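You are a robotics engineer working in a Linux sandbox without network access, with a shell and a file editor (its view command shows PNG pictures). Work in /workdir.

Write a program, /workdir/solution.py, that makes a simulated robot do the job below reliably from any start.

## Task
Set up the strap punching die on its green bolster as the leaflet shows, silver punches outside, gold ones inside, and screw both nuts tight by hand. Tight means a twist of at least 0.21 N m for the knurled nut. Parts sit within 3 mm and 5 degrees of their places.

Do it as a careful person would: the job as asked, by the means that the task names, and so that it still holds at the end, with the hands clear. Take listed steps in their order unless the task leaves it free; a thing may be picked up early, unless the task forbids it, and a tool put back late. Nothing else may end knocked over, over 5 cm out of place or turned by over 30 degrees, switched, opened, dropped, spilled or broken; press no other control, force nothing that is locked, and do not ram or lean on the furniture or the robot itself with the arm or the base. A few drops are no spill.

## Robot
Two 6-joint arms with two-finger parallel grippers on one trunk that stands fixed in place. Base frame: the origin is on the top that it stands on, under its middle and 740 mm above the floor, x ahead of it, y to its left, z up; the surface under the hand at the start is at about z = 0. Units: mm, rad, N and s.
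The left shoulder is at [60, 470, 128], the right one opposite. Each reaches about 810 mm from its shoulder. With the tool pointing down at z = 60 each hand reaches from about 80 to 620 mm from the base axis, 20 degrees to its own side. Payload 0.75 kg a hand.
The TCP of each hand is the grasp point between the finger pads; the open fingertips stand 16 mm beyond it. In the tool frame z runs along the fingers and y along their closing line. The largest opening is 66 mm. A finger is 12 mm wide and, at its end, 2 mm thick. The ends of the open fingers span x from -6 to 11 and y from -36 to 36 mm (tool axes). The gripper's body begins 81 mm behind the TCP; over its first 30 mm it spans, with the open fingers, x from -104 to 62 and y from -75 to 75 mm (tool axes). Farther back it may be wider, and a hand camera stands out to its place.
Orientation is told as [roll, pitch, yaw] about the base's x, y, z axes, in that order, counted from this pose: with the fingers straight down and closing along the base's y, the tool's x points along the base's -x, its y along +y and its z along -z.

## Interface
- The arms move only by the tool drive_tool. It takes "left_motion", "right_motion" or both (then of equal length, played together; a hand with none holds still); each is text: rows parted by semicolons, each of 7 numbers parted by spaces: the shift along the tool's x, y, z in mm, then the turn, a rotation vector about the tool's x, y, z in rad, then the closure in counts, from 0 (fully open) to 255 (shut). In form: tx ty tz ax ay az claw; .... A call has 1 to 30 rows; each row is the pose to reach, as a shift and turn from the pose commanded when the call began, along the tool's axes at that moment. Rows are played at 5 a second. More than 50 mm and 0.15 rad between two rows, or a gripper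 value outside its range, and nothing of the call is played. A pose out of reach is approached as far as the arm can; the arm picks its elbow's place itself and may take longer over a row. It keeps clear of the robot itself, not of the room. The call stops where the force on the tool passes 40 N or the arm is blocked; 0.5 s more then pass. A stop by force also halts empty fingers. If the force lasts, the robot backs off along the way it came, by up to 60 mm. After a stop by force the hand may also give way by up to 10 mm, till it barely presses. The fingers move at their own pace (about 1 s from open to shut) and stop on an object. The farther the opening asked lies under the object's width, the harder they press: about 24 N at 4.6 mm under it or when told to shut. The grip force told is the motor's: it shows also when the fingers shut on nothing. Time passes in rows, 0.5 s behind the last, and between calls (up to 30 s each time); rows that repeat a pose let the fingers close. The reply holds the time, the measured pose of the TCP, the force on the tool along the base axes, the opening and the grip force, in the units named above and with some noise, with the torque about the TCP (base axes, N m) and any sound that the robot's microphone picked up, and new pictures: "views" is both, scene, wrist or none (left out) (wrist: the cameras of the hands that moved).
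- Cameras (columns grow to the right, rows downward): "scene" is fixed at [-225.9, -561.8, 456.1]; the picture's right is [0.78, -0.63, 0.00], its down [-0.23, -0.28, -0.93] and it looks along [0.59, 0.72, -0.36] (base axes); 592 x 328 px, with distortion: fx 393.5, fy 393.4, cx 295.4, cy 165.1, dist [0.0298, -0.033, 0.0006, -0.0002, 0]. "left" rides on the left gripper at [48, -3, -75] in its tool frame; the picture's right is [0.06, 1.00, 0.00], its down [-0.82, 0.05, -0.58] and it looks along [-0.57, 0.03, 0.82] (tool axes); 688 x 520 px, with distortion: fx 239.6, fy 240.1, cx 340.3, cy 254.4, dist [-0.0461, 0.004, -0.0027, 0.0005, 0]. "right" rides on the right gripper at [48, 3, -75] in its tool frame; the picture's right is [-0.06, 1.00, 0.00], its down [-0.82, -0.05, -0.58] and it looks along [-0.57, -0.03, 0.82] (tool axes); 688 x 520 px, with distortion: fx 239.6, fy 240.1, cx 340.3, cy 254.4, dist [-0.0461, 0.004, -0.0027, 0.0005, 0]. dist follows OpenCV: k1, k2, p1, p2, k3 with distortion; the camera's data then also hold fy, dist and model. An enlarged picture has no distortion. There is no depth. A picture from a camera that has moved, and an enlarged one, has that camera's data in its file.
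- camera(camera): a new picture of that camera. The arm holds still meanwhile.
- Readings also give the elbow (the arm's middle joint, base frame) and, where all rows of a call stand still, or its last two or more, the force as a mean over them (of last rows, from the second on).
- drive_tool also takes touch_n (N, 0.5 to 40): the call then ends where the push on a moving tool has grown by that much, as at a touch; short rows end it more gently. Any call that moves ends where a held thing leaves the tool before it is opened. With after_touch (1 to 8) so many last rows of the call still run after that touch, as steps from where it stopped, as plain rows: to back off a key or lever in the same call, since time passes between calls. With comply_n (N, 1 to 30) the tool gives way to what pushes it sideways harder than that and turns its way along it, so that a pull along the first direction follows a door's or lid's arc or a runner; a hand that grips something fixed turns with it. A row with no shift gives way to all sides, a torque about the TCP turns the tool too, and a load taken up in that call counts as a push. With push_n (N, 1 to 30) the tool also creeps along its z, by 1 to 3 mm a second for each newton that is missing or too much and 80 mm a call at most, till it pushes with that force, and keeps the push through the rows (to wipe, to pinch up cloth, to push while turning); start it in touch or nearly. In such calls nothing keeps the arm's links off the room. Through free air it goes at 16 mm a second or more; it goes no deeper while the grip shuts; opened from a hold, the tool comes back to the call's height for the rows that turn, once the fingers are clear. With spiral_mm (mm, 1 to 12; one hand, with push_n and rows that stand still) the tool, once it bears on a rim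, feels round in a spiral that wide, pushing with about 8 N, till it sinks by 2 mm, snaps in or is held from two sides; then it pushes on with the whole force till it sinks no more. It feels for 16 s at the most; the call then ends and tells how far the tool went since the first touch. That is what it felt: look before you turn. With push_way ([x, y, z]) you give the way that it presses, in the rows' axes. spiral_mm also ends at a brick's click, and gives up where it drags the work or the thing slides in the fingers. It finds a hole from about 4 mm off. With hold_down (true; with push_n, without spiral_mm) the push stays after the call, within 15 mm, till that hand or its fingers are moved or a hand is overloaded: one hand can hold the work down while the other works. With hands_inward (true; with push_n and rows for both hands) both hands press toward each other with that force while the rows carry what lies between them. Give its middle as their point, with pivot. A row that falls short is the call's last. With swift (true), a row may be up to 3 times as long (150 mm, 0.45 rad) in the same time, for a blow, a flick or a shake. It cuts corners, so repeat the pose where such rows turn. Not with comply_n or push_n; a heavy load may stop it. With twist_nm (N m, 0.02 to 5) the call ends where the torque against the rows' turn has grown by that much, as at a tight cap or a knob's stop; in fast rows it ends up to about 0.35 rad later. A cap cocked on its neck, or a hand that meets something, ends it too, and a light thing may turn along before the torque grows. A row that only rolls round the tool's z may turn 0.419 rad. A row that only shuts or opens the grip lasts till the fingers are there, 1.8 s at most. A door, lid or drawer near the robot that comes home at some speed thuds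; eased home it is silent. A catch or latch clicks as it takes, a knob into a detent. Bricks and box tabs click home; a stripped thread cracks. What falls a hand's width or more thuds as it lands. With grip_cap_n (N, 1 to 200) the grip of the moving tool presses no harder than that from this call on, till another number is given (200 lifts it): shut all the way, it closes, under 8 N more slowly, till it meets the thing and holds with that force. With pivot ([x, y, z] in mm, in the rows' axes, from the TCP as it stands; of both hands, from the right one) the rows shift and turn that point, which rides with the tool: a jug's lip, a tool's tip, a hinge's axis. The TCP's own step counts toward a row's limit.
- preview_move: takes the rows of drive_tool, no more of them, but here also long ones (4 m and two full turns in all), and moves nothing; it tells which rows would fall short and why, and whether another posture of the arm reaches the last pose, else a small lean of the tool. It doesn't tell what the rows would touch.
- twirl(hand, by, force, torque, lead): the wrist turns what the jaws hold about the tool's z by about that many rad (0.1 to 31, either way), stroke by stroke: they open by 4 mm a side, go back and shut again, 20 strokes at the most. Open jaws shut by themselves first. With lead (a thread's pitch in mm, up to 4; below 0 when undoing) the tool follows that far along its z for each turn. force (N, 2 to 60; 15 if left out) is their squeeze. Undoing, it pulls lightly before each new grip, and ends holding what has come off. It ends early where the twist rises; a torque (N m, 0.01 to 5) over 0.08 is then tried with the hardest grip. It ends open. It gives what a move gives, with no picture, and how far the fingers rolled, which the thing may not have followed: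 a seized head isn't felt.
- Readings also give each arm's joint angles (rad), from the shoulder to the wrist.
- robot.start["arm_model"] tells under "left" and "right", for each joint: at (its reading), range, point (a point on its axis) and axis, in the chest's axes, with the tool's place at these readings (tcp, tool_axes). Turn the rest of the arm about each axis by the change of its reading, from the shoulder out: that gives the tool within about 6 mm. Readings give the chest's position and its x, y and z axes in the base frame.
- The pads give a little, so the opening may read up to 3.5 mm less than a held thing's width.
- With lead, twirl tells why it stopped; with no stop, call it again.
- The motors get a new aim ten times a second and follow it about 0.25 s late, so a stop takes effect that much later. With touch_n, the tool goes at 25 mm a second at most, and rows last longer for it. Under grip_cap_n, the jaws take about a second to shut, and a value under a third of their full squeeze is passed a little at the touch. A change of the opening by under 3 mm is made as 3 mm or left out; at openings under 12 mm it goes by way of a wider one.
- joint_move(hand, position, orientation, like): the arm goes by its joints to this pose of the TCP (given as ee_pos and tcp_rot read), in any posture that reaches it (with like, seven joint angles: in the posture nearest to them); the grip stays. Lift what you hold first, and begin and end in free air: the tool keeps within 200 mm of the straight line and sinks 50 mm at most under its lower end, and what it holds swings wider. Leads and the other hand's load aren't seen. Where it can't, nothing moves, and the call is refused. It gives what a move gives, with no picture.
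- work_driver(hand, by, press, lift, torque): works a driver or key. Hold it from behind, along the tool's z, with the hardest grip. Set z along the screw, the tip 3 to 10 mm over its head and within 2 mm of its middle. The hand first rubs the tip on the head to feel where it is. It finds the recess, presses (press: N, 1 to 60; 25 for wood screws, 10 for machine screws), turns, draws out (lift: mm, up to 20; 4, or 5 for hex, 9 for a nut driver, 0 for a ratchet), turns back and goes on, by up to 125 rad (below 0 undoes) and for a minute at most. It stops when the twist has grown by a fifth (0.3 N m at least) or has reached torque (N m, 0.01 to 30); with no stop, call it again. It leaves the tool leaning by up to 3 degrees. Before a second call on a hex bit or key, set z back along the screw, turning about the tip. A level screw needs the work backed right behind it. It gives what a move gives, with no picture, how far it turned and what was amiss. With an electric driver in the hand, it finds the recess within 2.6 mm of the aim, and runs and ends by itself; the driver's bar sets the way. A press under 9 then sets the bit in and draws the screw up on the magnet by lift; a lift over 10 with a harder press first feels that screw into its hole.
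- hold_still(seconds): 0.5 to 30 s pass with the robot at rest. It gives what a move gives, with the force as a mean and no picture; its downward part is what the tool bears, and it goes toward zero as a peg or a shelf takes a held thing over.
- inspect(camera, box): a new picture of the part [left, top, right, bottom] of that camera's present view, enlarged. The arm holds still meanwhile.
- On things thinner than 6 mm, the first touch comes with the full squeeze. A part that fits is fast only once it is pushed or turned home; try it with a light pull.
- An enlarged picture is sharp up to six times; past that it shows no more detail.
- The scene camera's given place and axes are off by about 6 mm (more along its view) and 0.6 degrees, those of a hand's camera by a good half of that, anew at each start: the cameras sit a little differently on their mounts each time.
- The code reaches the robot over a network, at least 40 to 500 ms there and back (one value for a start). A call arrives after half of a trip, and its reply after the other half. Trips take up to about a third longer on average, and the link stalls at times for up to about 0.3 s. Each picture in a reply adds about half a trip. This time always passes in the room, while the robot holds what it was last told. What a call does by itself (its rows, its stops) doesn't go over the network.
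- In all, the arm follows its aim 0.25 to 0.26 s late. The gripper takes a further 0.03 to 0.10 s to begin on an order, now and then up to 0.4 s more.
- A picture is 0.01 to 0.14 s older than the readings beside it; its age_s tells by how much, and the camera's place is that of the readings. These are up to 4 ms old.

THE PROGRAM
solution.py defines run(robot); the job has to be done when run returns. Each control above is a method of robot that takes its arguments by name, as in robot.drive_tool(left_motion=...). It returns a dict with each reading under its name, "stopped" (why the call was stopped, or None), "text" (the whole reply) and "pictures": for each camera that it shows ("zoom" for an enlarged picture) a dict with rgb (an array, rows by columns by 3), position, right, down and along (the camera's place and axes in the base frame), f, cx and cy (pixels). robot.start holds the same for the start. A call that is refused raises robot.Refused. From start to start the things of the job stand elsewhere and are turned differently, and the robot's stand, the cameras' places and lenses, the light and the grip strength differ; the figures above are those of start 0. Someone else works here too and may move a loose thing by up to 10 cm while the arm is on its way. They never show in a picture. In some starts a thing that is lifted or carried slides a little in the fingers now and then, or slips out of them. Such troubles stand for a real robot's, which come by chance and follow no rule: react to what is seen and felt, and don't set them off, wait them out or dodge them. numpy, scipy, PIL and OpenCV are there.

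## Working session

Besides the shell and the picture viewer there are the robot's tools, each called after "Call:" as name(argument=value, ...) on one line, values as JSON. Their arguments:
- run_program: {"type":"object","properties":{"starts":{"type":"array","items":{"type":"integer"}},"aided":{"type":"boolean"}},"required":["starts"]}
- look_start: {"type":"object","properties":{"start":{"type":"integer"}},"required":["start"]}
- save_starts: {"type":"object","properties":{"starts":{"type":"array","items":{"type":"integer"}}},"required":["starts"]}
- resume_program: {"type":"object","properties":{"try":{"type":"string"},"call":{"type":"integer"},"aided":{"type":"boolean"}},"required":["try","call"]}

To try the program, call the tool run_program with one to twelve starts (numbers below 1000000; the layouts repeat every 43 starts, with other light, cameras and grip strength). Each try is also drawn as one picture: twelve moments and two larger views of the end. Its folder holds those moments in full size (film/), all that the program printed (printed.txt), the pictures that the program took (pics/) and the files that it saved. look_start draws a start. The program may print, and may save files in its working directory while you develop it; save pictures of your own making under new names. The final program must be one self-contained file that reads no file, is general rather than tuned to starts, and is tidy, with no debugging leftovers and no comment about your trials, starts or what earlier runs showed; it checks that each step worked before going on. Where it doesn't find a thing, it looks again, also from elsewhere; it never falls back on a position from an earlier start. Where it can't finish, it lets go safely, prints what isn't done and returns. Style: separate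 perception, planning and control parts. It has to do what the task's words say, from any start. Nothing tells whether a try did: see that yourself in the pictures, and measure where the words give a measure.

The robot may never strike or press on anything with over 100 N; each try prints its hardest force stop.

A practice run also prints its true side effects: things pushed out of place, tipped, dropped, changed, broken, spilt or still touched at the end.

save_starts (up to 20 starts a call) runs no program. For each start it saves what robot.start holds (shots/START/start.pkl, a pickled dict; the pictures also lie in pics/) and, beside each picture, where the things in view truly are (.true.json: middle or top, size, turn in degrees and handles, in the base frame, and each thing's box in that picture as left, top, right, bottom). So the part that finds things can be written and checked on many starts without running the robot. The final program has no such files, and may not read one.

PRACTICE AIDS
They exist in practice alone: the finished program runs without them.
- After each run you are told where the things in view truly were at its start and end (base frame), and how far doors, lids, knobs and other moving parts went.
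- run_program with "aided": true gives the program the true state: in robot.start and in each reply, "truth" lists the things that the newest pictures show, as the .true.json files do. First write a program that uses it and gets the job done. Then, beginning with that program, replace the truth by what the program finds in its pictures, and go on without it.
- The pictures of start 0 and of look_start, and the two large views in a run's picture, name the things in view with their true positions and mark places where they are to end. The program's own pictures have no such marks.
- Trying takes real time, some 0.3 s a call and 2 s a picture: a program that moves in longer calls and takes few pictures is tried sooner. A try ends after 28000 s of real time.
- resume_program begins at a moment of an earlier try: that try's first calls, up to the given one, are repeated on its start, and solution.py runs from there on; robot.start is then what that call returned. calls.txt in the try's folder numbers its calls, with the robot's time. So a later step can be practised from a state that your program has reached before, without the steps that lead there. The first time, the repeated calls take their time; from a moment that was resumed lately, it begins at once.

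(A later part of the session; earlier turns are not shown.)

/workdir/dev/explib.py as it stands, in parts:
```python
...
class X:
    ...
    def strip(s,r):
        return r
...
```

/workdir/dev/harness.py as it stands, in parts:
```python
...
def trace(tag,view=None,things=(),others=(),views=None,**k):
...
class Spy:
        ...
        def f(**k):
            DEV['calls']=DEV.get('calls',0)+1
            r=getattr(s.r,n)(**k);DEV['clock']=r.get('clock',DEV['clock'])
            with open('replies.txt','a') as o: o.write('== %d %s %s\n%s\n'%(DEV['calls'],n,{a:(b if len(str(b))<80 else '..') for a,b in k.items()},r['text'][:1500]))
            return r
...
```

Call:
run_program(starts=[0,1,3,4,5,7])

```text
start 0: the program ran to its end; ended at 1172 s after 623 calls; force stops 0; side effects: pd nut1 is still touched; picture: runs/015_start0/film.png
truly, at the start (base frame, mm): cutting pad middle [279.0, 254.0, 6.0], turned -6.0 degrees; guide plate middle [452.0, 91.0, 6.0], turned -90.0 degrees; striker bar middle [157.0, -14.0, 5.0], turned 83.0 degrees; wide hole punch middle [425.0, -124.0, 34.0], turned -74.0 degrees; fine hole punch middle [438.0, -166.0, 34.0], turned -74.0 degrees; fine hole punch middle [377.0, -138.0, 34.0], turned -74.0 degrees; wide hole punch middle [402.0, -223.0, 34.0], turned -74.0 degrees; gauge peg middle [390.0, -180.0, 45.0], turned -74.0 degrees; spacer bush middle [171.0, 392.0, 8.0], turned 171.0 degrees; die spring middle [387.0, 191.0, 20.0], turned 164.0 degrees; gauge peg middle [450.0, -209.0, 45.0], turned -74.0 degrees; spacer bush middle [417.0, 315.0, 8.0], turned 66.0 degrees; die spring middle [396.0, 48.0, 20.0], turned -104.0 degrees; knurled nut middle [293.0, -239.0, 8.0], turned -160.0 degrees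; knurled nut middle [181.0, -176.0, 8.0], turned 2.0 degrees; punch stand middle [414.0, -173.0, 22.0], turned -74.0 degrees
truly, at the end (base frame, mm): cutting pad middle [316.0, 89.0, 24.0], turned -90.0 degrees; guide plate middle [315.0, 89.0, 44.0], turned -90.0 degrees; striker bar middle [315.0, 90.0, 95.0], turned 90.0 degrees; wide hole punch middle [315.0, 138.0, 59.0], turned -45.0 degrees; fine hole punch middle [315.0, 74.0, 59.0], turned -90.0 degrees; fine hole punch middle [315.0, 105.0, 59.0], turned -30.0 degrees; wide hole punch middle [316.0, 42.0, 59.0], turned -15.0 degrees; gauge peg middle [357.0, 50.0, 23.0], turned -45.0 degrees; spacer bush middle [315.0, 2.0, 30.0], turned 23.0 degrees; die spring middle [315.0, 2.0, 70.0], turned -68.0 degrees; gauge peg middle [357.0, 130.0, 23.0], turned -149.0 degrees; die spring middle [315.0, 179.0, 70.0], turned -174.0 degrees; knurled nut middle [315.0, 2.0, 114.0], turned -29.0 degrees; knurled nut middle [313.0, 1.0, 130.0], turned 3.0 degrees; punch stand middle [413.0, -174.0, 22.0], turned -74.0 degrees; leaflet middle [596.0, 148.0, 133.0], turned -93.0 degrees
Setback: the cutting pad is not where it was
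Setback: the cutting pad cannot be reached
Setback: the right arm did not arrive: it fell short
Setback: the right arm did not arrive: it fell short
Setback: the knurled nut would not go into place
Setback('too many setbacks')
real 2108 s, cpu 100 s, 371 MB

start 1: the program ran to its end; ended at 1413 s after 828 calls; force stops 0; side effects: none; picture: runs/015_start1/film.png
truly, at the start (base frame, mm): cutting pad middle [39.0, 113.0, 6.0], turned 6.0 degrees; guide plate middle [402.0, -38.0, 6.0], turned -94.0 degrees; striker bar middle [175.0, 14.0, 5.0], turned 103.0 degrees; wide hole punch middle [470.0, -215.0, 34.0], turned -95.0 degrees; fine hole punch middle [466.0, -258.0, 34.0], turned -95.0 degrees; fine hole punch middle [420.0, -210.0, 34.0], turned -95.0 degrees; wide hole punch middle [413.0, -298.0, 34.0], turned -95.0 degrees; gauge peg middle [417.0, -254.0, 45.0], turned -95.0 degrees; spacer bush middle [304.0, 210.0, 8.0], turned 7.0 degrees; die spring middle [239.0, 209.0, 20.0], turned 29.0 degrees; gauge peg middle [463.0, -302.0, 45.0], turned -95.0 degrees; spacer bush middle [354.0, 156.0, 8.0], turned -106.0 degrees; die spring middle [468.0, 106.0, 20.0], turned 24.0 degrees; knurled nut middle [173.0, -244.0, 8.0], turned 79.0 degrees; knurled nut middle [98.0, -322.0, 8.0], turned 78.0 degrees; punch stand middle [441.0, -256.0, 22.0], turned -95.0 degrees
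truly, at the end (base frame, mm): cutting pad middle [315.0, -10.0, 24.0], turned 90.0 degrees; guide plate middle [315.0, -10.0, 44.0], turned -90.0 degrees; striker bar middle [315.0, -10.0, 95.0], turned 90.0 degrees; wide hole punch middle [316.0, -58.0, 59.0], turned -48.0 degrees; fine hole punch middle [316.0, -26.0, 59.0], turned -90.0 degrees; fine hole punch middle [316.0, 6.0, 59.0], turned -60.0 degrees; wide hole punch middle [316.0, 38.0, 59.0], turned -47.0 degrees; gauge peg middle [357.0, 30.0, 23.0], turned 30.0 degrees; spacer bush middle [315.0, 78.0, 30.0], turned -27.0 degrees; die spring middle [315.0, 79.0, 70.0], turned 29.0 degrees; gauge peg middle [357.0, -50.0, 23.0], turned -135.0 degrees; spacer bush middle [315.0, -98.0, 30.0], turned -124.0 degrees; die spring middle [315.0, -98.0, 70.0], turned -7.0 degrees; knurled nut middle [315.0, -98.0, 107.0], turned 78.0 degrees; knurled nut middle [315.0, 78.0, 107.0], turned 97.0 degrees; slotted loop middle [260.0, -420.0, 24.0], turned -1.0 degrees
Setback: the left arm did not arrive: stopped in row 6 (left hand): the held thing left the tool; the commanded pose is now the measured one
real 2621 s, cpu 78 s, 366 MB

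start 3: the program ran to its end; ended at 1491 s after 781 calls; force stops 0; side effects: none; picture: runs/015_start3/film.png
truly, at the start (base frame, mm): cutting pad middle [229.0, 63.0, 6.0], turned 85.0 degrees; guide plate middle [411.0, 57.0, 6.0], turned -74.0 degrees; striker bar middle [437.0, -181.0, 5.0], turned -70.0 degrees; wide hole punch middle [280.0, -226.0, 34.0], turned -75.0 degrees; fine hole punch middle [291.0, -268.0, 34.0], turned -75.0 degrees; fine hole punch middle [232.0, -239.0, 34.0], turned -75.0 degrees; wide hole punch middle [254.0, -324.0, 34.0], turned -75.0 degrees; gauge peg middle [243.0, -281.0, 45.0], turned -75.0 degrees; spacer bush middle [244.0, 269.0, 8.0], turned -146.0 degrees; die spring middle [153.0, 59.0, 20.0], turned -87.0 degrees; gauge peg middle [302.0, -311.0, 45.0], turned -75.0 degrees; spacer bush middle [64.0, 212.0, 8.0], turned 133.0 degrees; die spring middle [512.0, 255.0, 20.0], turned -36.0 degrees; knurled nut middle [109.0, -146.0, 8.0], turned -9.0 degrees; knurled nut middle [156.0, -312.0, 8.0], turned 152.0 degrees; punch stand middle [267.0, -275.0, 22.0], turned -75.0 degrees
truly, at the end (base frame, mm): cutting pad middle [316.0, -60.0, 24.0], turned 90.0 degrees; guide plate middle [315.0, -60.0, 44.0], turned -90.0 degrees; striker bar middle [315.0, -60.0, 95.0], turned -90.0 degrees; wide hole punch middle [316.0, -108.0, 59.0], turned -31.0 degrees; fine hole punch middle [316.0, -76.0, 59.0], turned -60.0 degrees; fine hole punch middle [316.0, -44.0, 59.0], turned -75.0 degrees; gauge peg middle [357.0, -20.0, 23.0], turned 29.0 degrees; spacer bush middle [315.0, -148.0, 30.0], turned 171.0 degrees; die spring middle [315.0, -148.0, 70.0], turned -99.0 degrees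; gauge peg middle [357.0, -100.0, 23.0], turned 75.0 degrees; die spring middle [315.0, 28.0, 70.0], turned -67.0 degrees; knurled nut middle [315.0, 28.0, 107.0], turned 8.0 degrees; knurled nut middle [315.0, -148.0, 107.0], turned -11.0 degrees; slotted loop middle [260.0, -470.0, 24.0], turned -1.0 degrees; slotted loop middle [260.0, -530.0, 24.0], turned 1.0 degrees; slotted loop middle [350.0, -470.0, 24.0], turned 1.0 degrees
Setback: the gold punch is not home yet
real 2685 s, cpu 73 s, 308 MB

start 4: the program ran to its end; ended at 1351 s after 632 calls; force stops 1, the hardest at 57 N; side effects: none; picture: runs/015_start4/film.png
truly, at the start (base frame, mm): cutting pad middle [510.0, 391.0, 6.0], turned 177.0 degrees; guide plate middle [434.0, 147.0, 6.0], turned -102.0 degrees; striker bar middle [417.0, -87.0, 5.0], turned -109.0 degrees; wide hole punch middle [319.0, -171.0, 34.0], turned -83.0 degrees; fine hole punch middle [325.0, -215.0, 34.0], turned -83.0 degrees; fine hole punch middle [269.0, -178.0, 34.0], turned -83.0 degrees; wide hole punch middle [281.0, -265.0, 34.0], turned -83.0 degrees; gauge peg middle [275.0, -221.0, 45.0], turned -83.0 degrees; spacer bush middle [247.0, 372.0, 8.0], turned 113.0 degrees; die spring middle [232.0, 156.0, 20.0], turned 46.0 degrees; gauge peg middle [330.0, -259.0, 45.0], turned -83.0 degrees; spacer bush middle [309.0, 320.0, 8.0], turned 112.0 degrees; die spring middle [513.0, 321.0, 20.0], turned -63.0 degrees; knurled nut middle [155.0, 4.0, 8.0], turned 86.0 degrees; knurled nut middle [82.0, -140.0, 8.0], turned -156.0 degrees; punch stand middle [300.0, -218.0, 22.0], turned -83.0 degrees
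truly, at the end (base frame, mm): cutting pad middle [315.0, 40.0, 24.0], turned 90.0 degrees; guide plate middle [315.0, 40.0, 44.0], turned -90.0 degrees; striker bar middle [315.0, 39.0, 95.0], turned -90.0 degrees; wide hole punch middle [315.0, -9.0, 59.0], turned -45.0 degrees; gauge peg middle [357.0, 0.0, 23.0], turned -135.0 degrees; die spring middle [315.0, 127.0, 70.0], turned 8.0 degrees; gauge peg middle [357.0, 80.0, 23.0], turned 177.0 degrees; spacer bush middle [315.0, -48.0, 30.0], turned 88.0 degrees; die spring middle [315.0, -48.0, 70.0], turned -83.0 degrees; knurled nut middle [315.0, 128.0, 107.0], turned 123.0 degrees; knurled nut middle [315.0, -48.0, 107.0], turned -27.0 degrees; slotted loop middle [260.0, -430.0, 24.0], turned 1.0 degrees; slotted loop middle [260.0, -490.0, 24.0], turned 0.0 degrees; slotted loop middle [260.0, -370.0, 24.0], turned -1.0 degrees; slotted loop middle [350.0, -430.0, 24.0], turned -1.0 degrees; slotted loop middle [350.0, -490.0, 24.0], turned -2.0 degrees
real 2349 s, cpu 61 s, 309 MB

start 5: the program ran to its end; ended at 1181 s after 661 calls; force stops 0; side effects: none; picture: runs/015_start5/film.png
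truly, at the start (base frame, mm): cutting pad middle [418.0, 378.0, 6.0], turned -39.0 degrees; guide plate middle [238.0, 26.0, 6.0], turned 88.0 degrees; striker bar middle [436.0, -243.0, 5.0], turned -70.0 degrees; wide hole punch middle [352.0, -174.0, 34.0], turned -90.0 degrees; fine hole punch middle [352.0, -218.0, 34.0], turned -90.0 degrees; fine hole punch middle [302.0, -174.0, 34.0], turned -90.0 degrees; wide hole punch middle [301.0, -262.0, 34.0], turned -90.0 degrees; gauge peg middle [302.0, -218.0, 45.0], turned -90.0 degrees; spacer bush middle [174.0, 55.0, 8.0], turned -72.0 degrees; die spring middle [279.0, 225.0, 20.0], turned -16.0 degrees; gauge peg middle [351.0, -262.0, 45.0], turned -90.0 degrees; spacer bush middle [399.0, 83.0, 8.0], turned 162.0 degrees; die spring middle [223.0, 198.0, 20.0], turned 61.0 degrees; knurled nut middle [114.0, -50.0, 8.0], turned -61.0 degrees; knurled nut middle [104.0, -249.0, 8.0], turned -4.0 degrees; punch stand middle [327.0, -218.0, 22.0], turned -90.0 degrees
truly, at the end (base frame, mm): cutting pad middle [315.0, -11.0, 24.0], turned -90.0 degrees; guide plate middle [315.0, -10.0, 44.0], turned 90.0 degrees; striker bar middle [315.0, -11.0, 95.0], turned -90.0 degrees; fine hole punch middle [315.0, -26.0, 59.0], turned -90.0 degrees; fine hole punch middle [315.0, 6.0, 59.0], turned -60.0 degrees; wide hole punch middle [316.0, -57.0, 59.0], turned -45.0 degrees; gauge peg middle [357.0, -50.0, 23.0], turned -135.0 degrees; spacer bush middle [315.0, -98.0, 30.0], turned 158.0 degrees; die spring middle [315.0, 78.0, 70.0], turned -60.0 degrees; gauge peg middle [357.0, 30.0, 23.0], turned 134.0 degrees; die spring middle [315.0, -99.0, 70.0], turned 38.0 degrees; knurled nut middle [315.0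, 78.0, 107.0], turned -50.0 degrees; knurled nut middle [315.0, -98.0, 107.0], turned 179.0 degrees; slotted loop middle [260.0, -420.0, 24.0], turned -1.0 degrees; slotted loop middle [260.0, -480.0, 24.0], turned 1.0 degrees; slotted loop middle [260.0, -540.0, 24.0], turned 0.0 degrees
real 2107 s, cpu 62 s, 311 MB

start 7: the program ran to its end; ended at 1062 s after 506 calls; force stops 0; side effects: none; picture: runs/015_start7/film.png
truly, at the start (base frame, mm): cutting pad middle [169.0, 20.0, 6.0], turned -93.0 degrees; guide plate middle [450.0, 270.0, 6.0], turned 94.0 degrees; striker bar middle [445.0, -129.0, 5.0], turned -91.0 degrees; wide hole punch middle [354.0, -203.0, 34.0], turned -83.0 degrees; fine hole punch middle [359.0, -247.0, 34.0], turned -83.0 degrees; fine hole punch middle [304.0, -209.0, 34.0], turned -83.0 degrees; wide hole punch middle [314.0, -296.0, 34.0], turned -83.0 degrees; gauge peg middle [309.0, -253.0, 45.0], turned -83.0 degrees; spacer bush middle [402.0, 90.0, 8.0], turned 99.0 degrees; die spring middle [242.0, 344.0, 20.0], turned 52.0 degrees; gauge peg middle [364.0, -291.0, 45.0], turned -83.0 degrees; spacer bush middle [234.0, 136.0, 8.0], turned -56.0 degrees; die spring middle [80.0, 202.0, 20.0], turned -6.0 degrees; knurled nut middle [217.0, -181.0, 8.0], turned -33.0 degrees; knurled nut middle [270.0, -357.0, 8.0], turned 3.0 degrees; punch stand middle [334.0, -250.0, 22.0], turned -83.0 degrees
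truly, at the end (base frame, mm): cutting pad middle [314.0, -10.0, 24.0], turned -90.0 degrees; guide plate middle [315.0, -10.0, 44.0], turned 90.0 degrees; striker bar middle [445.0, -129.0, 5.0], turned -91.0 degrees; wide hole punch middle [316.0, -58.0, 59.0], turned -60.0 degrees; fine hole punch middle [316.0, 6.0, 59.0], turned -73.0 degrees; fine hole punch middle [316.0, -26.0, 59.0], turned -75.0 degrees; wide hole punch middle [316.0, 38.0, 59.0], turned -29.0 degrees; gauge peg middle [357.0, 30.0, 23.0], turned 30.0 degrees; die spring middle [235.0, 304.0, 11.0], turned -37.0 degrees; gauge peg middle [357.0, -50.0, 23.0], turned 61.0 degrees; spacer bush middle [315.0, -98.0, 30.0], turned -112.0 degrees; die spring middle [315.0, 78.0, 70.0], turned 7.0 degrees; knurled nut middle [217.0, -181.0, 8.0], turned -33.0 degrees; knurled nut middle [270.0, -357.0, 8.0], turned 3.0 degrees; slotted loop middle [260.0, -420.0, 24.0], turned -1.0 degrees; slotted loop middle [260.0, -480.0, 24.0], turned 1.0 degrees
Setback: the left arm did not arrive: stopped in row 5 (left hand): the held thing left the tool; the commanded pose is now the measured one
Setback: the die spring is not where it was
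Setback: no die spring was found
Setback: no die spring was found
Setback: no die spring was found
Setback('too many setbacks')
real 1752 s, cpu 96 s, 373 MB
```

```bash
cd /workdir; mkdir -p keep; cp -r src keep/src_015; cat > dev/sum.py <<'E'
import sys,re
# compact summary of a trace: one line per plan
for d in sys.argv[1:]:
    print('==',d);line=''
    for l in open('/workdir/runs/%s/trace.txt'%d):
        p=l.split();tag=p[3];g=lambda k:re.search(k+r'=(\[[^\]]*\]|\S+)',l).group(1)
        v=lambda k:[float(x) for x in g(k).strip('[]').replace(',',' ').split()]
        if tag=='plan':
            if line: print(line)
            line='%s %s %s %s c%s'%(p[0],p[2],re.search('kind=\S+ (\S+)',l).group(1),re.sub(r"[(')\s]|ight|eft",'',l.split('how=')[1]),g('cost')[:4])+(' DRAG' if 'drag=True' in l else '')+' '
        elif tag=='pick': line+='p%.0f'%(float(g('support'))*9.9//1)
        elif tag=='hand': line+='h%.0f'%(float(g('support'))*9.9//1)
        elif tag=='line': line+='L'
        elif tag=='dip': line+=' d%.1f '%float(g('depth'))
        elif tag=='home': line+='H%.0f/%.0f'%(v('miss')[2],sum(x*x for x in v('force'))**.5)
        elif tag=='check': o=v('off');line+=' ck%.2f(%.1f,%.1f,%.1f)'%(float(g('support')),*o[:3])
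        elif tag=='nut': line+=' n%.1f'%v('at')[2]
        elif tag=='stroke' and 'stopped=None' not in l: line+='!'
        elif tag=='twist': line=re.sub(r' T[-\d.]+$','',line)+' T'+g('twist')
        elif tag=='setback': line+=' [%s:%s]'%(p[0],l.split('what=')[1].strip()[4:50])
    print(line)
E
python3 dev/sum.py 015_start{0,1,4}
```

```text
== 015_start0
15 t118 pad l,0 c6.13 DRAG p9p4p4
21 t172 pad l,0 c0.17 p4 [23:cutting pad is not where it was]
38 t213 pad None cinf  [39:cutting pad cannot be reached]
54 t266 pad l,0 c0.23 p9p9p9h9h9Lh9Lh9Lh9 d4.3 H2/6 ck1.00(0.6,-0.7,-0.5)
77 t327 peg r,12 c3.80 p8p9p8h8h9Lh8Lh9Lh8 d2.9 H3/15 ck0.97(-0.0,0.4,0.5)
100 t383 peg r,35 c5.95 p9p7p7h8h8Lh8Lh8Lh8 d3.7 H3/8 ck0.93(0.1,0.1,0.4)
123 t433 bush l,0 c0.52 p9p9p9h8h8Lh8 d7.3 H2/5 ck0.91(0.0,0.6,0.2)
140 t489 bush l,-12 c2.33 p9p9p9h7h5Lh6 d5.8 H5/5 ck1.00(0.3,0.1,1.4)
157 t541 plate l,0 c5.21 p9p9p9h9h7Lh8 d4.7 H2/4 ck0.96(0.3,0.2,-0.4)
174 t586 punch r,12 c2.03 p7p7p8h8h7Lh7Lh8Lh7 d3.7 H4/22 ck0.79(0.1,0.7,0.2)
197 t652 punch r,24 c3.34 p8p8p8h7h8Lh8Lh7 d0.6 h8 d6.9 H4/19 ck0.91(-0.3,-0.1,0.2)
221 t696 punch r,12 c1.34 p7p8p8h9h8Lh8 d2.8 H3/8 ck0.88(0.2,0.5,0.4)
238 t737 punch r,35 c4.94 p8p9p8h8h9Lh9 d6.2 H3/5 ck0.93(-0.5,0.8,0.3)
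255 t779 spring l,0 c0.94 p8p9p9h9h9Lh9 d6.5 H2/12 ck0.92(0.3,-0.1,0.1)
272 t841 spring l,0 c3.22 p7p8p7h8h8Lh8 d2.9 H2/19 ck0.87(1.1,0.1,-0.6)
289 t890 bar l,0 c0.14 p8p8p8h9h9Lh9 d5.8 H2/10 ck0.84(-0.3,0.8,-1.4)
306 t931 nut r,0 c1.08 p9p8p8h8h9Lh8Lh9 d1.5 h9 d7.7  n4.5 [333:right arm did not arrive: it fell short] [334:right arm did not arrive: it fell short]
349 t1056 nut r,0 c1.06 p9p8p8h8h9Lh9Lh9 d-5.8 h9 d-5.8 h8Lh9 d-5.7 h9 d-6.0 h9Lh8 d-5.6 h8 d-5.6 h9Lh9Lh9 d-5.9 h9 d-5.8 h9Lh9 d-6.3 h9 d-6.4 h9Lh8 d-5.8 h8 d-5.6  [428:knurled nut would not go into place]
== 015_start1
15 t113 pad l,0 c6.12 DRAG p9p9p9
21 t171 pad l,0 c0.28 p9p9p9h9h9Lh9Lh9Lh9Lh9Lh9Lh9Lh9 d4.2 H2/17 ck1.00(0.4,-0.2,-0.8)
56 t236 peg r,0 c0.99 p9p8p9h9h9Lh9Lh9Lh9 d3.2 H4/15 ck0.97(0.4,0.6,-0.0)
79 t285 peg r,0 c2.59 p9p9p9h8h8Lh8Lh8Lh8 d6.9 H2/12 ck0.97(-0.2,0.2,-0.6)
102 t330 bush l,0 c0.57 p9p9p9h8h8Lh8 d3.5 H3/5 ck0.91(0.2,0.2,0.9)
119 t379 bush l,24 c3.04 p8p9p9 [125:left arm did not arrive: stopped in row 6 (lef]
140 t434 bush l,24 c3.04 p8p9p9h9h9Lh9 d4.1 H5/6 ck0.90(0.4,0.4,0.1)
157 t488 plate l,0 c33.5 DRAG p9p9p9
163 t506 plate r,0 c1.85 p9p9p9h9h8Lh8Lh9 d1.5 h8 d9.4 H5/10 ck0.99(0.6,0.5,0.2)
187 t557 punch r,0 c0.07 p6p7p7h8h8Lh8Lh8 d4.4 H3/12 ck0.77(0.4,0.6,0.2)
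207 t602 punch r,0 c0.95 p7p5p8h8h8Lh7Lh8 d0.7 h7 d6.7 H5/19 ck0.73(-0.0,0.6,-0.1)
231 t641 punch r,0 c0.10 p5p5p8h8h7Lh6Lh7Lh7 d-1.8 h7 d-2.0 h7Lh7Lh7 d-1.7 h7 d-1.1 h7Lh7Lh7Lh7 d-1.5 h8 d-1.1 h8Lh8Lh8 d2.7 H3/10 ck0.92(0.1,0.1,0.2)
299 t740 punch r,12 c1.16 p7p7p7h7h8Lh8Lh9 d2.4 h9 d8.8 H6/11 ck0.84(0.0,0.5,0.7)
323 t785 spring l,0 c0.44 p9p9p9h9h9Lh9 d5.6 H3/5 ck0.91(0.7,-0.0,-0.1)
340 t829 spring l,24 c3.25 p9p8p7h8h8Lh8Lh8 d5.0 H5/4 ck0.87(0.7,-1.3,-0.6)
360 t872 bar r,0 c0.44 p8p9p9h9h9Lh9Lh9 d-1.1 h9 d7.7 H9/24 ck0.83(0.2,0.8,-1.0)
384 t926 nut r,0 c0.42 p9p9p8h8h9Lh9 d1.5 h9 d8.1  n8.6 n3.7 n5.9 n4.1 n2.5 n1.8 n0.3 n-1.0! n-0.8 T0.15! n-0.9 T0.42 ck0.99(0.4,-0.0,0.1)
471 t1134 nut r,-12 c5.64 p9p9p9h9h9
479 t1165 nut l,0 c0.41 p9p8p8h8h9Lh9Lh9Lh9 d2.5 h9 d7.7  n0.4 n5.6 n4.4 n3.3 n2.4 n1.1 n-0.1! n-0.9 T0.21! n-0.9 T0.14! n-0.7 T0.37 ck0.98(-0.1,0.6,-1.1)
== 015_start4
15 t126 pad l,0 c1.10 p9p9p9h9h9Lh9Lh9Lh9 d2.7 H2/16 ck1.00(-0.2,0.3,-0.4)
38 t215 peg r,0 c1.26 p9p9p9h9h9Lh9Lh9 d4.3 H5/11 ck0.96(0.3,0.2,0.1)
58 t269 peg r,-35 c5.39 p9p9p9h9h9Lh9Lh8Lh9Lh8 d4.7 H3/5 ck0.96(-0.4,-0.1,0.1)
84 t340 bush l,0 c0.54 p9p9p9h8h8Lh9 d5.9 H2/5 ck0.90(0.1,-0.2,1.4)
101 t399 bush l,12 c2.27 p9p8p9h9h9Lh9 d2.8 H6/4 ck0.82(0.2,0.3,1.0)
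118 t449 plate l,0 c0.64 p8p9p9h9h8Lh8Lh8 d2.8 H4/3 ck0.96(0.2,-0.3,-0.1)
138 t502 punch r,12 c0.81 p6p8p9h8h8Lh7 d4.7 H4/5 ck0.78(0.1,0.0,-0.1)
155 t551 punch r,12 c1.58 p8p8p9h8h7Lh8 d3.7 H6/14 ck0.83(-0.1,0.7,0.3)
172 t592 punch r,0 c0.42 p7p6p8h8h8Lh8Lh8Lh8 d2.9 H5/13 ck0.90(0.1,0.2,-0.1)
195 t643 punch r,24 c2.51 p7p8p7h9h9Lh9 d4.8 H3/4 ck0.90(0.2,-0.0,0.5)
212 t687 spring l,0 c0.50 p9p9p9h8h9Lh9Lh9 d5.9 H4/11 ck0.85(0.6,-1.3,0.3)
232 t748 spring l,12 c2.21 p8p8p8h8h8Lh8 d8.1 H-0/22 ck0.82(-0.0,-0.6,-0.5)
249 t797 bar r,12 c2.72 p9p9p9h9h9Lh9Lh9 d0.8 h9 d7.0 H2/25 ck0.88(-0.6,0.8,0.1)
273 t857 nut l,0 c0.43 p8p7p7h8h9Lh9Lh8 d1.0 h7 d7.2  n7.2 n5.1 n3.9 n2.5 n1.6 n0.6 n-0.5! n-0.1 T0.37 ck0.93(-0.4,0.6,-0.9)
338 t1057 nut r,0 c0.43 p9p9p8h9h9Lh9 d3.7  n7.7 n9.2 n8.2 n5.8 n4.1 n4.1 n3.1 n1.9! n1.4 T0.35 ck0.98(-0.7,0.1,0.0)/workdir/dev/sum.py:10: SyntaxWarning: invalid escape sequence '\S'
  line='%s %s %s %s c%s'%(p[0],p[2],re.search('kind=\S+ (\S+)',l).group(1),re.sub(r"[(')\s]|ight|eft",'',l.split('how=')[1]),g('cost')[:4])+(' DRAG' if 'drag=True' in l else '')+' '
```

View /workdir/runs/015_start4/film.png

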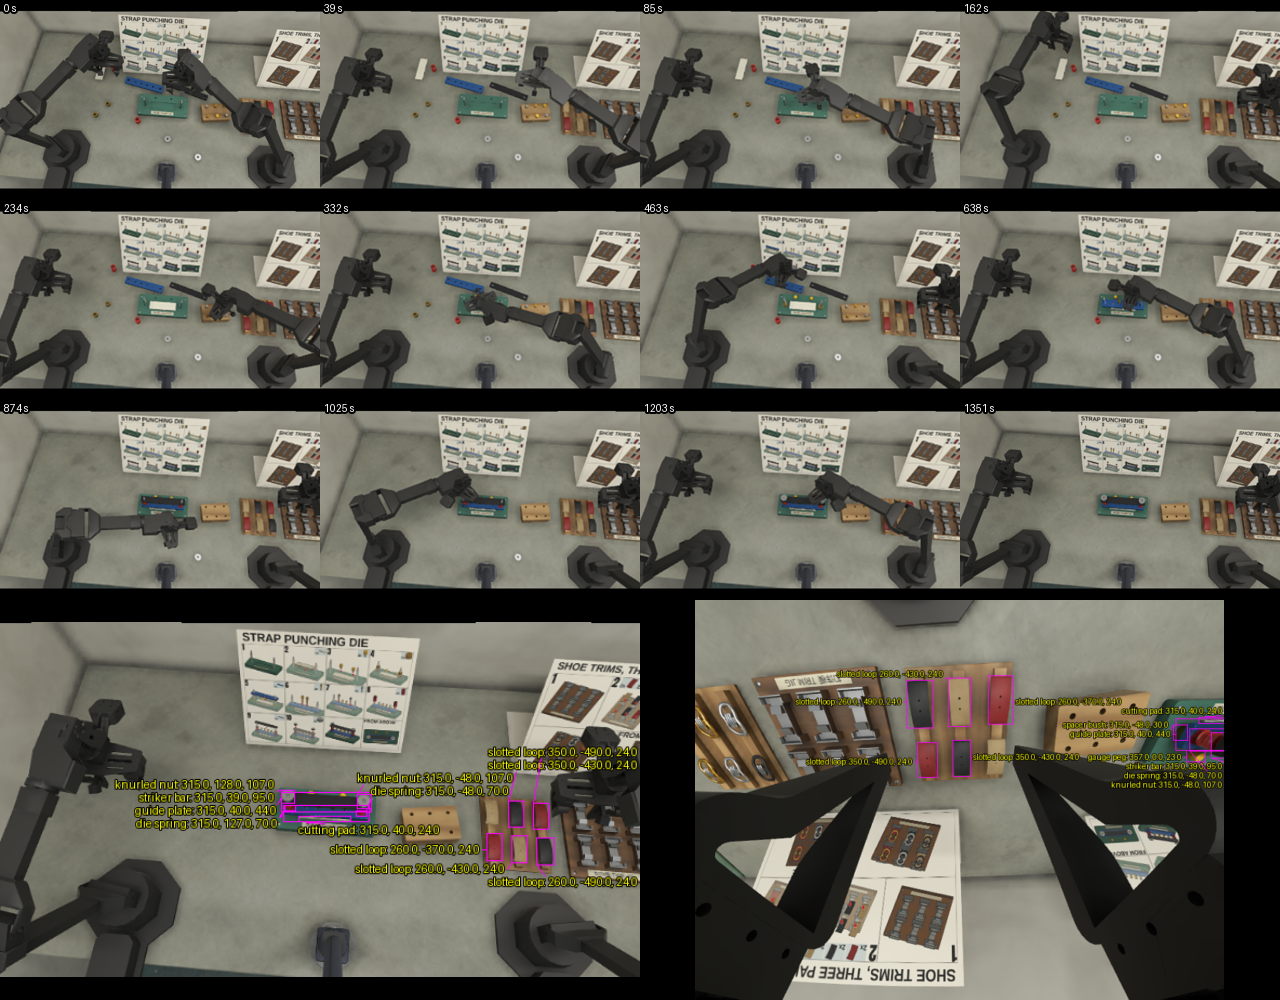

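```bash
cd /workdir; sed -i "s/re.search('kind=/re.search(r'kind=/" dev/sum.py; python3 dev/sum.py 015_start{3,5,7} | grep "==\|nut\|\[\|d-"; grep -h "stopped\|out of reach" runs/015_start{0,4}/replies.txt | cut -c1-220; sed -n '320,336p' runs/015_start0/trace.txt | grep -v " slot\| found"| cut -c1-160; for s in 1 4 3 5; do echo "-- $s"; grep " twist twist" runs/015_start$s/trace.txt | awk '{printf "%s/%d ",substr($5,7),substr($7,6)}'; echo; done
```

```text
== 015_start3
200 t626 punch r,0 c0.53 p5p6p7h8h6Lh7Lh8Lh6 d5.2 H5/11 ck0.52(-0.2,-0.0,3.0) [223:gold punch is not home yet]
287 t800 punch r,0 c0.49 p6p6p7h6h7Lh7Lh6 d-2.5 h7 d-2.5 h6Lh6Lh8 d3.7 H5/9 ck0.79(-0.1,0.1,0.0)
376 t1023 nut r,0 c0.42 p8p7p8h7h9Lh9Lh8Lh8Lh9 d5.7  n7.0 n6.0 n4.9 n3.9 n2.9 n1.8 n0.2! n-0.2 T0.39 ck0.91(0.3,-0.3,0.4)
439 t1209 nut r,0 c4.43 p9p8p8h7h8
447 t1243 nut l,0 c0.41 p9p8p8h9h9Lh9Lh9 d1.2 h9 d7.3  n6.9 n5.5 n4.5 n3.3 n2.3 n1.4 n-0.5! n-0.1 T0.08! n-0.7 T0.14! n-0.8 T0.34 ck0.98(0.2,0.3,-0.8)
== 015_start5
192 t537 punch r,0 c0.09 p7p7p8h8h7Lh7Lh8Lh7 d-1.8 h8 d-1.6 h7Lh8 d-0.6 h8 d-1.5 h7Lh7 d-2.7 h7 d-1.9 h7Lh8 d-0.3 h7 d-0.5 h7Lh9 d4.3 H4/10 ck0.90(0.1,0.4,0.5)
317 t751 bar r,0 c0.66 p7p8p9h9h9Lh9Lh9 d-0.2 h9 d6.0 H3/24 ck0.87(-0.1,0.1,0.1)
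341 t805 nut r,0 c0.42 p9p9p9h9h9Lh9Lh9Lh9 d3.6  n7.9 n6.5 n5.3 n4.6 n2.7 n1.6 n0.5! n-0.3 T0.40 ck0.99(0.2,0.1,0.3)
401 t972 nut l,0 c0.87 p9p9p8h8h9Lh9 d2.5 h9 d8.4  n6.3 n5.1 n3.9 n3.4 n2.1 n1.1 n0.3! n-0.7 T0.37 ck0.99(0.1,0.3,-1.1)
== 015_start7
211 t724 spring l,0 c0.42 p9p9p9h9 [218:left arm did not arrive: stopped in row 5 (lef]
233 t804 spring l,0 c0.42 p9p0 [236:die spring is not where it was]
251 t888 spring l,0 c0.44 p9p9p9h9h9Lh9Lh9 d6.2 H2/13 ck0.85(0.3,-0.1,0.2) [271:ie spring was found] [286:ie spring was found] [301:ie spring was found]
stopped in row 6 (right hand): the held thing left the tool; the commanded pose is now the measured one
stopped in row 7 (left hand): the held thing left the tool; the commanded pose is now the measured one
stopped in row 7 (left hand): the torque grew by the amount asked; the commanded pose is now the measured one
stopped in row 6 (right hand): the held thing left the tool; the commanded pose is now the measured one
stopped in row 10 (right hand): the force on the tool passed its limit at 57 N (the readings are from after the stop); the commanded pose is now the measured one
stopped in row 27 (right hand): the torque grew by the amount asked; the commanded pose is now the measured one
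320 c518 t978 seat support=0.99 off=[0.21 0.69 0.79]
321 c518 t978 depth at=[ 0.03 -0.02 12.99] tilt=0.33
322 c518 t978 dip depth=1.51 force=[-2.2, -4.5, 3.2]
323 c520 t980 hand support=0.98 sought=60 hold=None change=[-0.39 -0.36 -0.24 -0.08 -1.75  0.04]
324 c520 t980 seat support=0.98 off=[0.22 0.85 0.61]
325 c520 t980 depth at=[0.79 1.   6.8 ] tilt=0.84
326 c520 t980 dip depth=7.70 force=[-4.7, -11.1, -1.5]
327 c522 t986 stroke stopped=None roll=2.79 at=[336.23 -11.04 124.33] twist=0.03
328 c525 t992 seat support=0.64 off=[-2.82  0.19  0.16]
329 c525 t992 nut support=0.72 at=[ 0.24 -0.56  4.45]
330 c525 t992 miss miss=[-39.71  19.02  -0.44]
331 c526 t996 miss miss=[-32.72  15.05  -9.41]
332 c527 t1000 miss miss=[-32.41  14.36 -10.41]
333 c528 t1003 setback what=the right arm did not arrive: it fell short
334 c530 t1007 setback what=the right arm did not arrive: it fell short
-- 1
0.08/-2818 0.15/-2810 0.17/-2792 0.17/-2783 0.17/-2762 0.16/-2754 0.19/-2740 0.20/-2726 0.22/-2715 0.21/-2690 0.19/-2675 0.20/-2662 0.20/-2641 0.15/-2630 0.09/-2802 0.14/-2786 0.19/-2783 0.26/-2775 0.25/-2755 0.28/-2751 0.42/-2737 0.10/-2847 0.21/-2846 0.31/-2836 0.27/-2822 0.29/-2806 0.24/-2790 0.25/-2774 0.25/-2756 0.22/-2738 0.21/-2724 0.21/-2710 0.24/-2693 0.16/-2677 0.21/-2659 0.09/-2794 0.23/-2794 0.33/-2777 0.27/-2770 0.23/-2749 0.25/-2732 0.22/-2721 0.22/-2700 0.20/-2686 0.24/-2670 0.18/-2653 0.10/-2629 0.19/-2621 0.14/-2599 0.10/-2818 0.25/-2818 0.37/-2814 
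-- 4
0.14/-2829 0.17/-2827 0.32/-2818 0.37/-2805 0.12/-2817 0.28/-2819 0.35/-2815 
-- 3
0.16/-2809 0.27/-2805 0.39/-2797 0.05/-2821 0.24/-2821 0.25/-2809 0.18/-2786 0.22/-2771 0.20/-2754 0.20/-2736 0.17/-2726 0.14/-2704 0.15/-2691 0.13/-2677 0.07/-2649 0.03/-2637 0.08/-2627 0.09/-2829 0.24/-2827 0.30/-2825 0.30/-2807 0.26/-2789 0.26/-2773 0.21/-2751 0.22/-2742 0.23/-2717 0.24/-2703 0.18/-2685 0.17/-2668 0.16/-2656 0.14/-2633 0.08/-2830 0.23/-2830 0.34/-2825 
-- 5
0.14/-2812 0.25/-2812 0.40/-2808 0.18/-2811 0.24/-2811 0.37/-2809 
```

```bash
cd /workdir; sh(){ awk -v a="== $2 " -v b="== $3 " 'index($0,a)==1{p=1} index($0,b)==1{p=0} p' runs/$1/replies.txt | grep -v "elbow\|chest\|joints allow\|^taken" | sed 's/right_\|left_//g; s/drive_tool {.*views.: .none.//' | tr '\n' ' ' | sed 's/== /\n/g' | cut -c1-420; echo; }; sh 015_start0 519 528; grep -n "^==\|stopped" runs/015_start4/replies.txt | grep -B1 stopped | grep == | cut -c1-60
```

```text
519 } clock: 980.0 ee_pos: [255.5, 438.4, 263.1] tcp_rot: [-0.023, -0.017, 0.021] force: [2.1, 0.1, -0.6] wrist_torque: [0.04, 0.03, -0.02] grip_width: 65.8 finger_force: 0.1 joint angles: [0.141, -0.538, 0.0, 1.953, 0.019, 1.707, 0.164] ee_pos: [315.9, -1.5, 126.0] tcp_rot: [-0.016, 0.056, 1.079] force: [-4.7, -11.1, -1.5] wrist_torque: [0.25, -0.15, -0.02] grip_width: 28.3 finger_force: 24.4 joint angles: [1.077, 0
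520 camera {'camera': 'right'} 
521 } clock: 982.5 ee_pos: [255.5, 438.4, 263.1] tcp_rot: [-0.023, -0.019, 0.021] force: [2.1, -0.8, 1.0] wrist_torque: [0.07, 0.03, 0.01] grip_width: 65.8 finger_force: 0.0 joint angles: [0.141, -0.539, 0.0, 1.953, 0.019, 1.705, 0.164] ee_pos: [335.8, -13.3, 124.7] tcp_rot: [0.068, 0.012, 2.909] force: [1.2, 2.6, 0.6] wrist_torque: [-0.11, 0.15, 0.02] grip_width: 0.0 finger_force: 19.1 joint angles: [1.04, 0.738, 0.
522 , 'twist_nm': 0.2} clock: 985.6 ee_pos: [255.4, 438.4, 263.1] tcp_rot: [-0.023, -0.019, 0.021] force: [0.8, -0.9, 0.8] wrist_torque: [0.03, -0.01, -0.01] grip_width: 65.8 finger_force: 0.0 joint angles: [0.141, -0.539, 0.0, 1.953, 0.019, 1.705, 0.164] ee_pos: [336.7, -14.6, 123.9] tcp_rot: [0.004, -0.07, -1.73] force: [5.1, 8.2, 2.8] wrist_torque: [-0.17, 0.16, 0.02] grip_width: 0.0 finger_force: 18.8 joint angle
523 } clock: 988.4 ee_pos: [255.4, 438.4, 263.2] tcp_rot: [-0.023, -0.019, 0.021] force: [1.1, 0.1, -0.1] mean force: [1.06, -0.3, 0.38] wrist_torque: [0.02, -0.03, 0.03] grip_width: 65.8 finger_force: 0.0 joint angles: [0.141, -0.539, 0.0, 1.953, 0.019, 1.705, 0.164] ee_pos: [355.1, -24.8, 124.1] tcp_rot: [0.018, -0.066, -1.777] force: [11.8, 8.6, 3.7] mean force: [8.72, 6.77, 3.4] wrist_torque: [-0.16, 0.24, -0.12]
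524 } clock: 991.9 ee_pos: [255.4, 438.4, 263.2] tcp_rot: [-0.023, -0.019, 0.021] force: [0.8, -0.8, 0.9] wrist_torque: [0.0, 0.01, -0.04] grip_width: 65.8 finger_force: 0.2 joint angles: [0.141, -0.539, 0.0, 1.953, 0.019, 1.705, 0.164] ee_pos: [352.6, -20.7, 126.0] tcp_rot: [0.051, -0.031, -2.48] force: [13.0, 13.3, 7.0] wrist_torque: [-0.02, 0.21, -0.19] grip_width: 41.5 finger_force: 0.0 joint angles: [1.007, 0.73
525 camera {'camera': 'right'} 
526 } clock: 996.0 ee_pos: [255.4, 438.4, 263.2] tcp_rot: [-0.023, -0.019, 0.023] force: [1.1, -0.4, 0.2] wrist_torque: [0.0, 0.03, -0.01] grip_width: 65.8 finger_force: 0.0 joint angles: [0.141, -0.539, 0.0, 1.953, 0.019, 1.705, 0.164] ee_pos: [345.7, -16.7, 134.8] tcp_rot: [0.028, 0.024, -2.492] force: [11.0, 2.5, -3.2] wrist_torque: [0.16, -0.26, -0.14] grip_width: 40.9 finger_force: 0.0 joint angles: [1.021, 0.67
527 } clock: 999.7 ee_pos: [255.4, 438.4, 263.3] tcp_rot: [-0.023, -0.019, 0.023] force: [0.6, 0.0, 0.8] wrist_torque: [-0.02, -0.02, 0.0] grip_width: 65.8 finger_force: 0.1 joint angles: [0.141, -0.539, 0.0, 1.953, 0.019, 1.705, 0.164] ee_pos: [345.4, -16.0, 135.8] tcp_rot: [0.032, 0.032, -2.491] force: [12.5, 0.9, -4.0] wrist_torque: [-0.08, -0.27, -0.23] grip_width: 40.6 finger_force: 0.0 joint angles: [1.025, 0.6

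6235:== 457 drive_tool {'left_motion': '..', 'views': 'none'
7139:== 505 drive_tool {'left_motion': '..', 'views': 'none'
7774:== 542 drive_tool {'right_motion': '..', 'views': 'none
7840:== 545 drive_tool {'right_motion': '..', 'views': 'none
9229:== 614 drive_tool {'right_motion': '..', 'views': 'none
```

```bash
cd /workdir; cat > dev/rep.py <<'E'
import sys,re
run,hand,a,b=sys.argv[1:5]
for blk in open('/workdir/runs/%s/replies.txt'%run).read().split('== ')[1:]:
    n=int(blk.split()[0])
    if int(a)<=n<=int(b) and 'clock' in blk:
        g=lambda k:(re.search(hand+'_'+k+r': (.*)',blk) or [0,''])[1]
        x=[l[:70] for l in blk.split('\n') if re.match(r'stopped|.*out of reach|.*heard|.*sound',l)]
        print(n,blk.split()[1][:5],re.search(r'clock: (\S+)',blk)[1],g('ee_pos'),g('tcp_rot'),'F',g('force'),'T',g('wrist_torque'),'w',g('grip_width'),g('finger_force'),*x)
E
python3 dev/rep.py 015_start4 left 453 464; python3 dev/rep.py 015_start4 right 538 552;  python3 dev/rep.py 015_start1 right 626 634;  grep -n " stroke " runs/015_start1/trace.txt | head -1 | cut -c1-60
```

```text
453 drive 905.0 [316.3, 133.0, 133.2] [-0.007, 0.049, -0.988] F [-3.0, 3.9, 5.3] T [0.18, 0.09, -0.02] w 28.5 21.7
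455 drive 907.3 [316.5, 132.3, 127.0] [-0.01, 0.065, -0.988] F [-3.3, 5.1, 4.0] T [-0.28, -0.21, 0.01] w 28.5 22.2
457 drive 910.3 [297.7, 119.5, 124.0] [0.075, -0.012, 1.152] F [-0.6, 1.9, 0.6] T [0.04, -0.04, 0.0] w 0.0 17.4 stopped in row 7 (left hand): the held thing left the tool; the comman
458 drive 913.8 [296.9, 118.7, 124.4] [-0.002, -0.077, 2.59] F [-0.3, -0.3, -0.2] T [0.19, 0.02, -0.03] w 0.0 17.5
459 drive 915.8 [281.1, 106.9, 124.6] [0.018, -0.077, 2.536] F [-4.3, -6.7, 0.0] T [0.1, -0.03, -0.12] w 40.2 0.0
460 drive 919.4 [289.8, 107.0, 125.3] [0.051, -0.033, 1.829] F [4.4, -13.9, 0.1] T [0.25, 0.07, -0.46] w 42.0 0.7
462 drive 923.7 [317.2, 131.0, 132.7] [0.012, -0.009, 1.904] F [3.4, -4.2, -1.2] T [0.01, 0.06, 0.02] w 42.0 0.1
463 drive 927.5 [316.6, 133.0, 133.9] [0.012, -0.009, 1.9] F [0.0, -0.5, -1.3] T [-0.12, -0.01, 0.02] w 42.0 0.1
464 drive 931.3 [316.8, 132.8, 130.8] [0.014, -0.012, 1.906] F [0.1, 1.0, -1.6] T [-0.03, -0.11, -0.01] w 42.0 0.0
538 drive 1105.1 [313.6, -43.9, 140.5] [-0.026, -0.019, 1.044] F [0.8, 1.2, -0.7] T [-0.01, -0.01, -0.01] w 28.2 21.5
540 drive 1107.4 [313.2, -43.0, 129.7] [-0.026, 0.0, 1.042] F [0.3, 0.0, 3.7] T [-0.25, 0.21, 0.0] w 28.2 22.2
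542 drive 1110.3 [332.4, -53.6, 126.8] [0.031, 0.032, -2.997] F [0.0, -0.2, 0.0] T [-0.1, 0.2, -0.01] w 0.0 17.2 stopped in row 6 (right hand): the held thing left the tool; the comma
543 drive 1113.7 [332.3, -54.0, 126.9] [0.038, -0.021, -1.796] F [-0.6, -0.8, -0.5] T [-0.06, -0.05, 0.03] w 0.0 16.9
544 drive 1115.7 [350.0, -65.0, 127.3] [0.054, -0.019, -1.847] F [7.0, 0.5, 2.2] T [-0.24, 0.11, -0.09] w 40.2 0.1
545 drive 1118.5 [323.1, -21.5, 126.8] [-0.065, -0.07, 1.572] F [-8.3, -8.0, -2.5] T [-0.13, 0.16, -0.15] w 38.7 0.7 stopped in row 10 (right hand): the force on the tool passed its limit
547 drive 1122.8 [322.0, -34.8, 137.5] [-0.066, -0.07, 1.515] F [-1.9, 1.1, -3.1] T [0.09, -0.04, 0.01] w 42.0 1.2
548 drive 1126.6 [327.9, -42.3, 137.3] [-0.066, -0.051, 1.525] F [-2.1, -3.1, -1.9] T [0.05, -0.07, 0.01] w 41.4 0.1
549 drive 1130.5 [322.6, -40.4, 136.9] [-0.06, -0.042, 1.543] F [0.9, 1.7, 1.6] T [-0.07, -0.09, 0.01] w 41.4 0.3
550 drive 1132.4 [321.4, -40.2, 136.6] [-0.056, -0.042, 1.545] F [-1.7, -1.2, 0.6] T [-0.11, 0.04, -0.03] w 0.0 11.5
551 drive 1134.2 [321.4, -40.1, 136.4] [-0.061, -0.04, 1.548] F [-1.0, -3.9, 7.9] T [-0.02, 0.05, 0.02] w 0.0 12.6
552 drive 1136.8 [328.3, -45.3, 136.2] [0.056, 0.042, -1.793] F [-0.1, -5.0, 6.7] T [-0.22, 0.24, -0.03] w 0.0 11.8
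626 drive 1060.6 [317.2, -100.3, 123.0] [0.033, -0.016, -2.473] F [-0.8, -0.7, 4.2] T [-0.15, 0.01, 0.04] w 29.2 25.2
627 drive 1067.1 [317.3, -100.3, 121.9] [0.016, -0.035, -1.782] F [1.1, 0.9, 2.7] T [-0.11, 0.11, 0.05] w 29.0 24.5
628 drive 1068.5 [317.3, -100.2, 121.8] [0.016, -0.035, -1.787] F [0.6, 0.2, 2.5] T [-0.34, 0.11, -0.01] w 41.9 0.1
629 drive 1071.9 [316.9, -99.9, 121.7] [0.035, -0.017, -2.478] F [-1.4, -2.3, -0.7] T [0.11, -0.12, -0.02] w 41.9 0.0
631 drive 1073.4 [317.2, -100.2, 121.8] [0.035, -0.017, -2.476] F [-1.9, -3.3, -0.1] T [0.15, -0.19, -0.01] w 28.4 25.3
632 drive 1075.0 [317.2, -100.2, 121.7] [0.035, -0.017, -2.476] F [0.6, 1.4, 5.7] T [-0.34, 0.11, 0.0] w 28.3 25.5
633 drive 1081.6 [317.3, -100.3, 121.0] [0.016, -0.039, -1.761] F [-2.6, -6.5, -0.4] T [0.17, -0.33, 0.31] w 28.3 25.4
634 drive 1083.4 [317.3, -100.2, 121.0] [0.016, -0.039, -1.761] F [-0.8, -0.8, 0.3] T [0.04, -0.12, 0.0] w 41.2 0.0
402:402 c585 t965 stroke stopped=None roll=2.80 at=[ 334.32 
```

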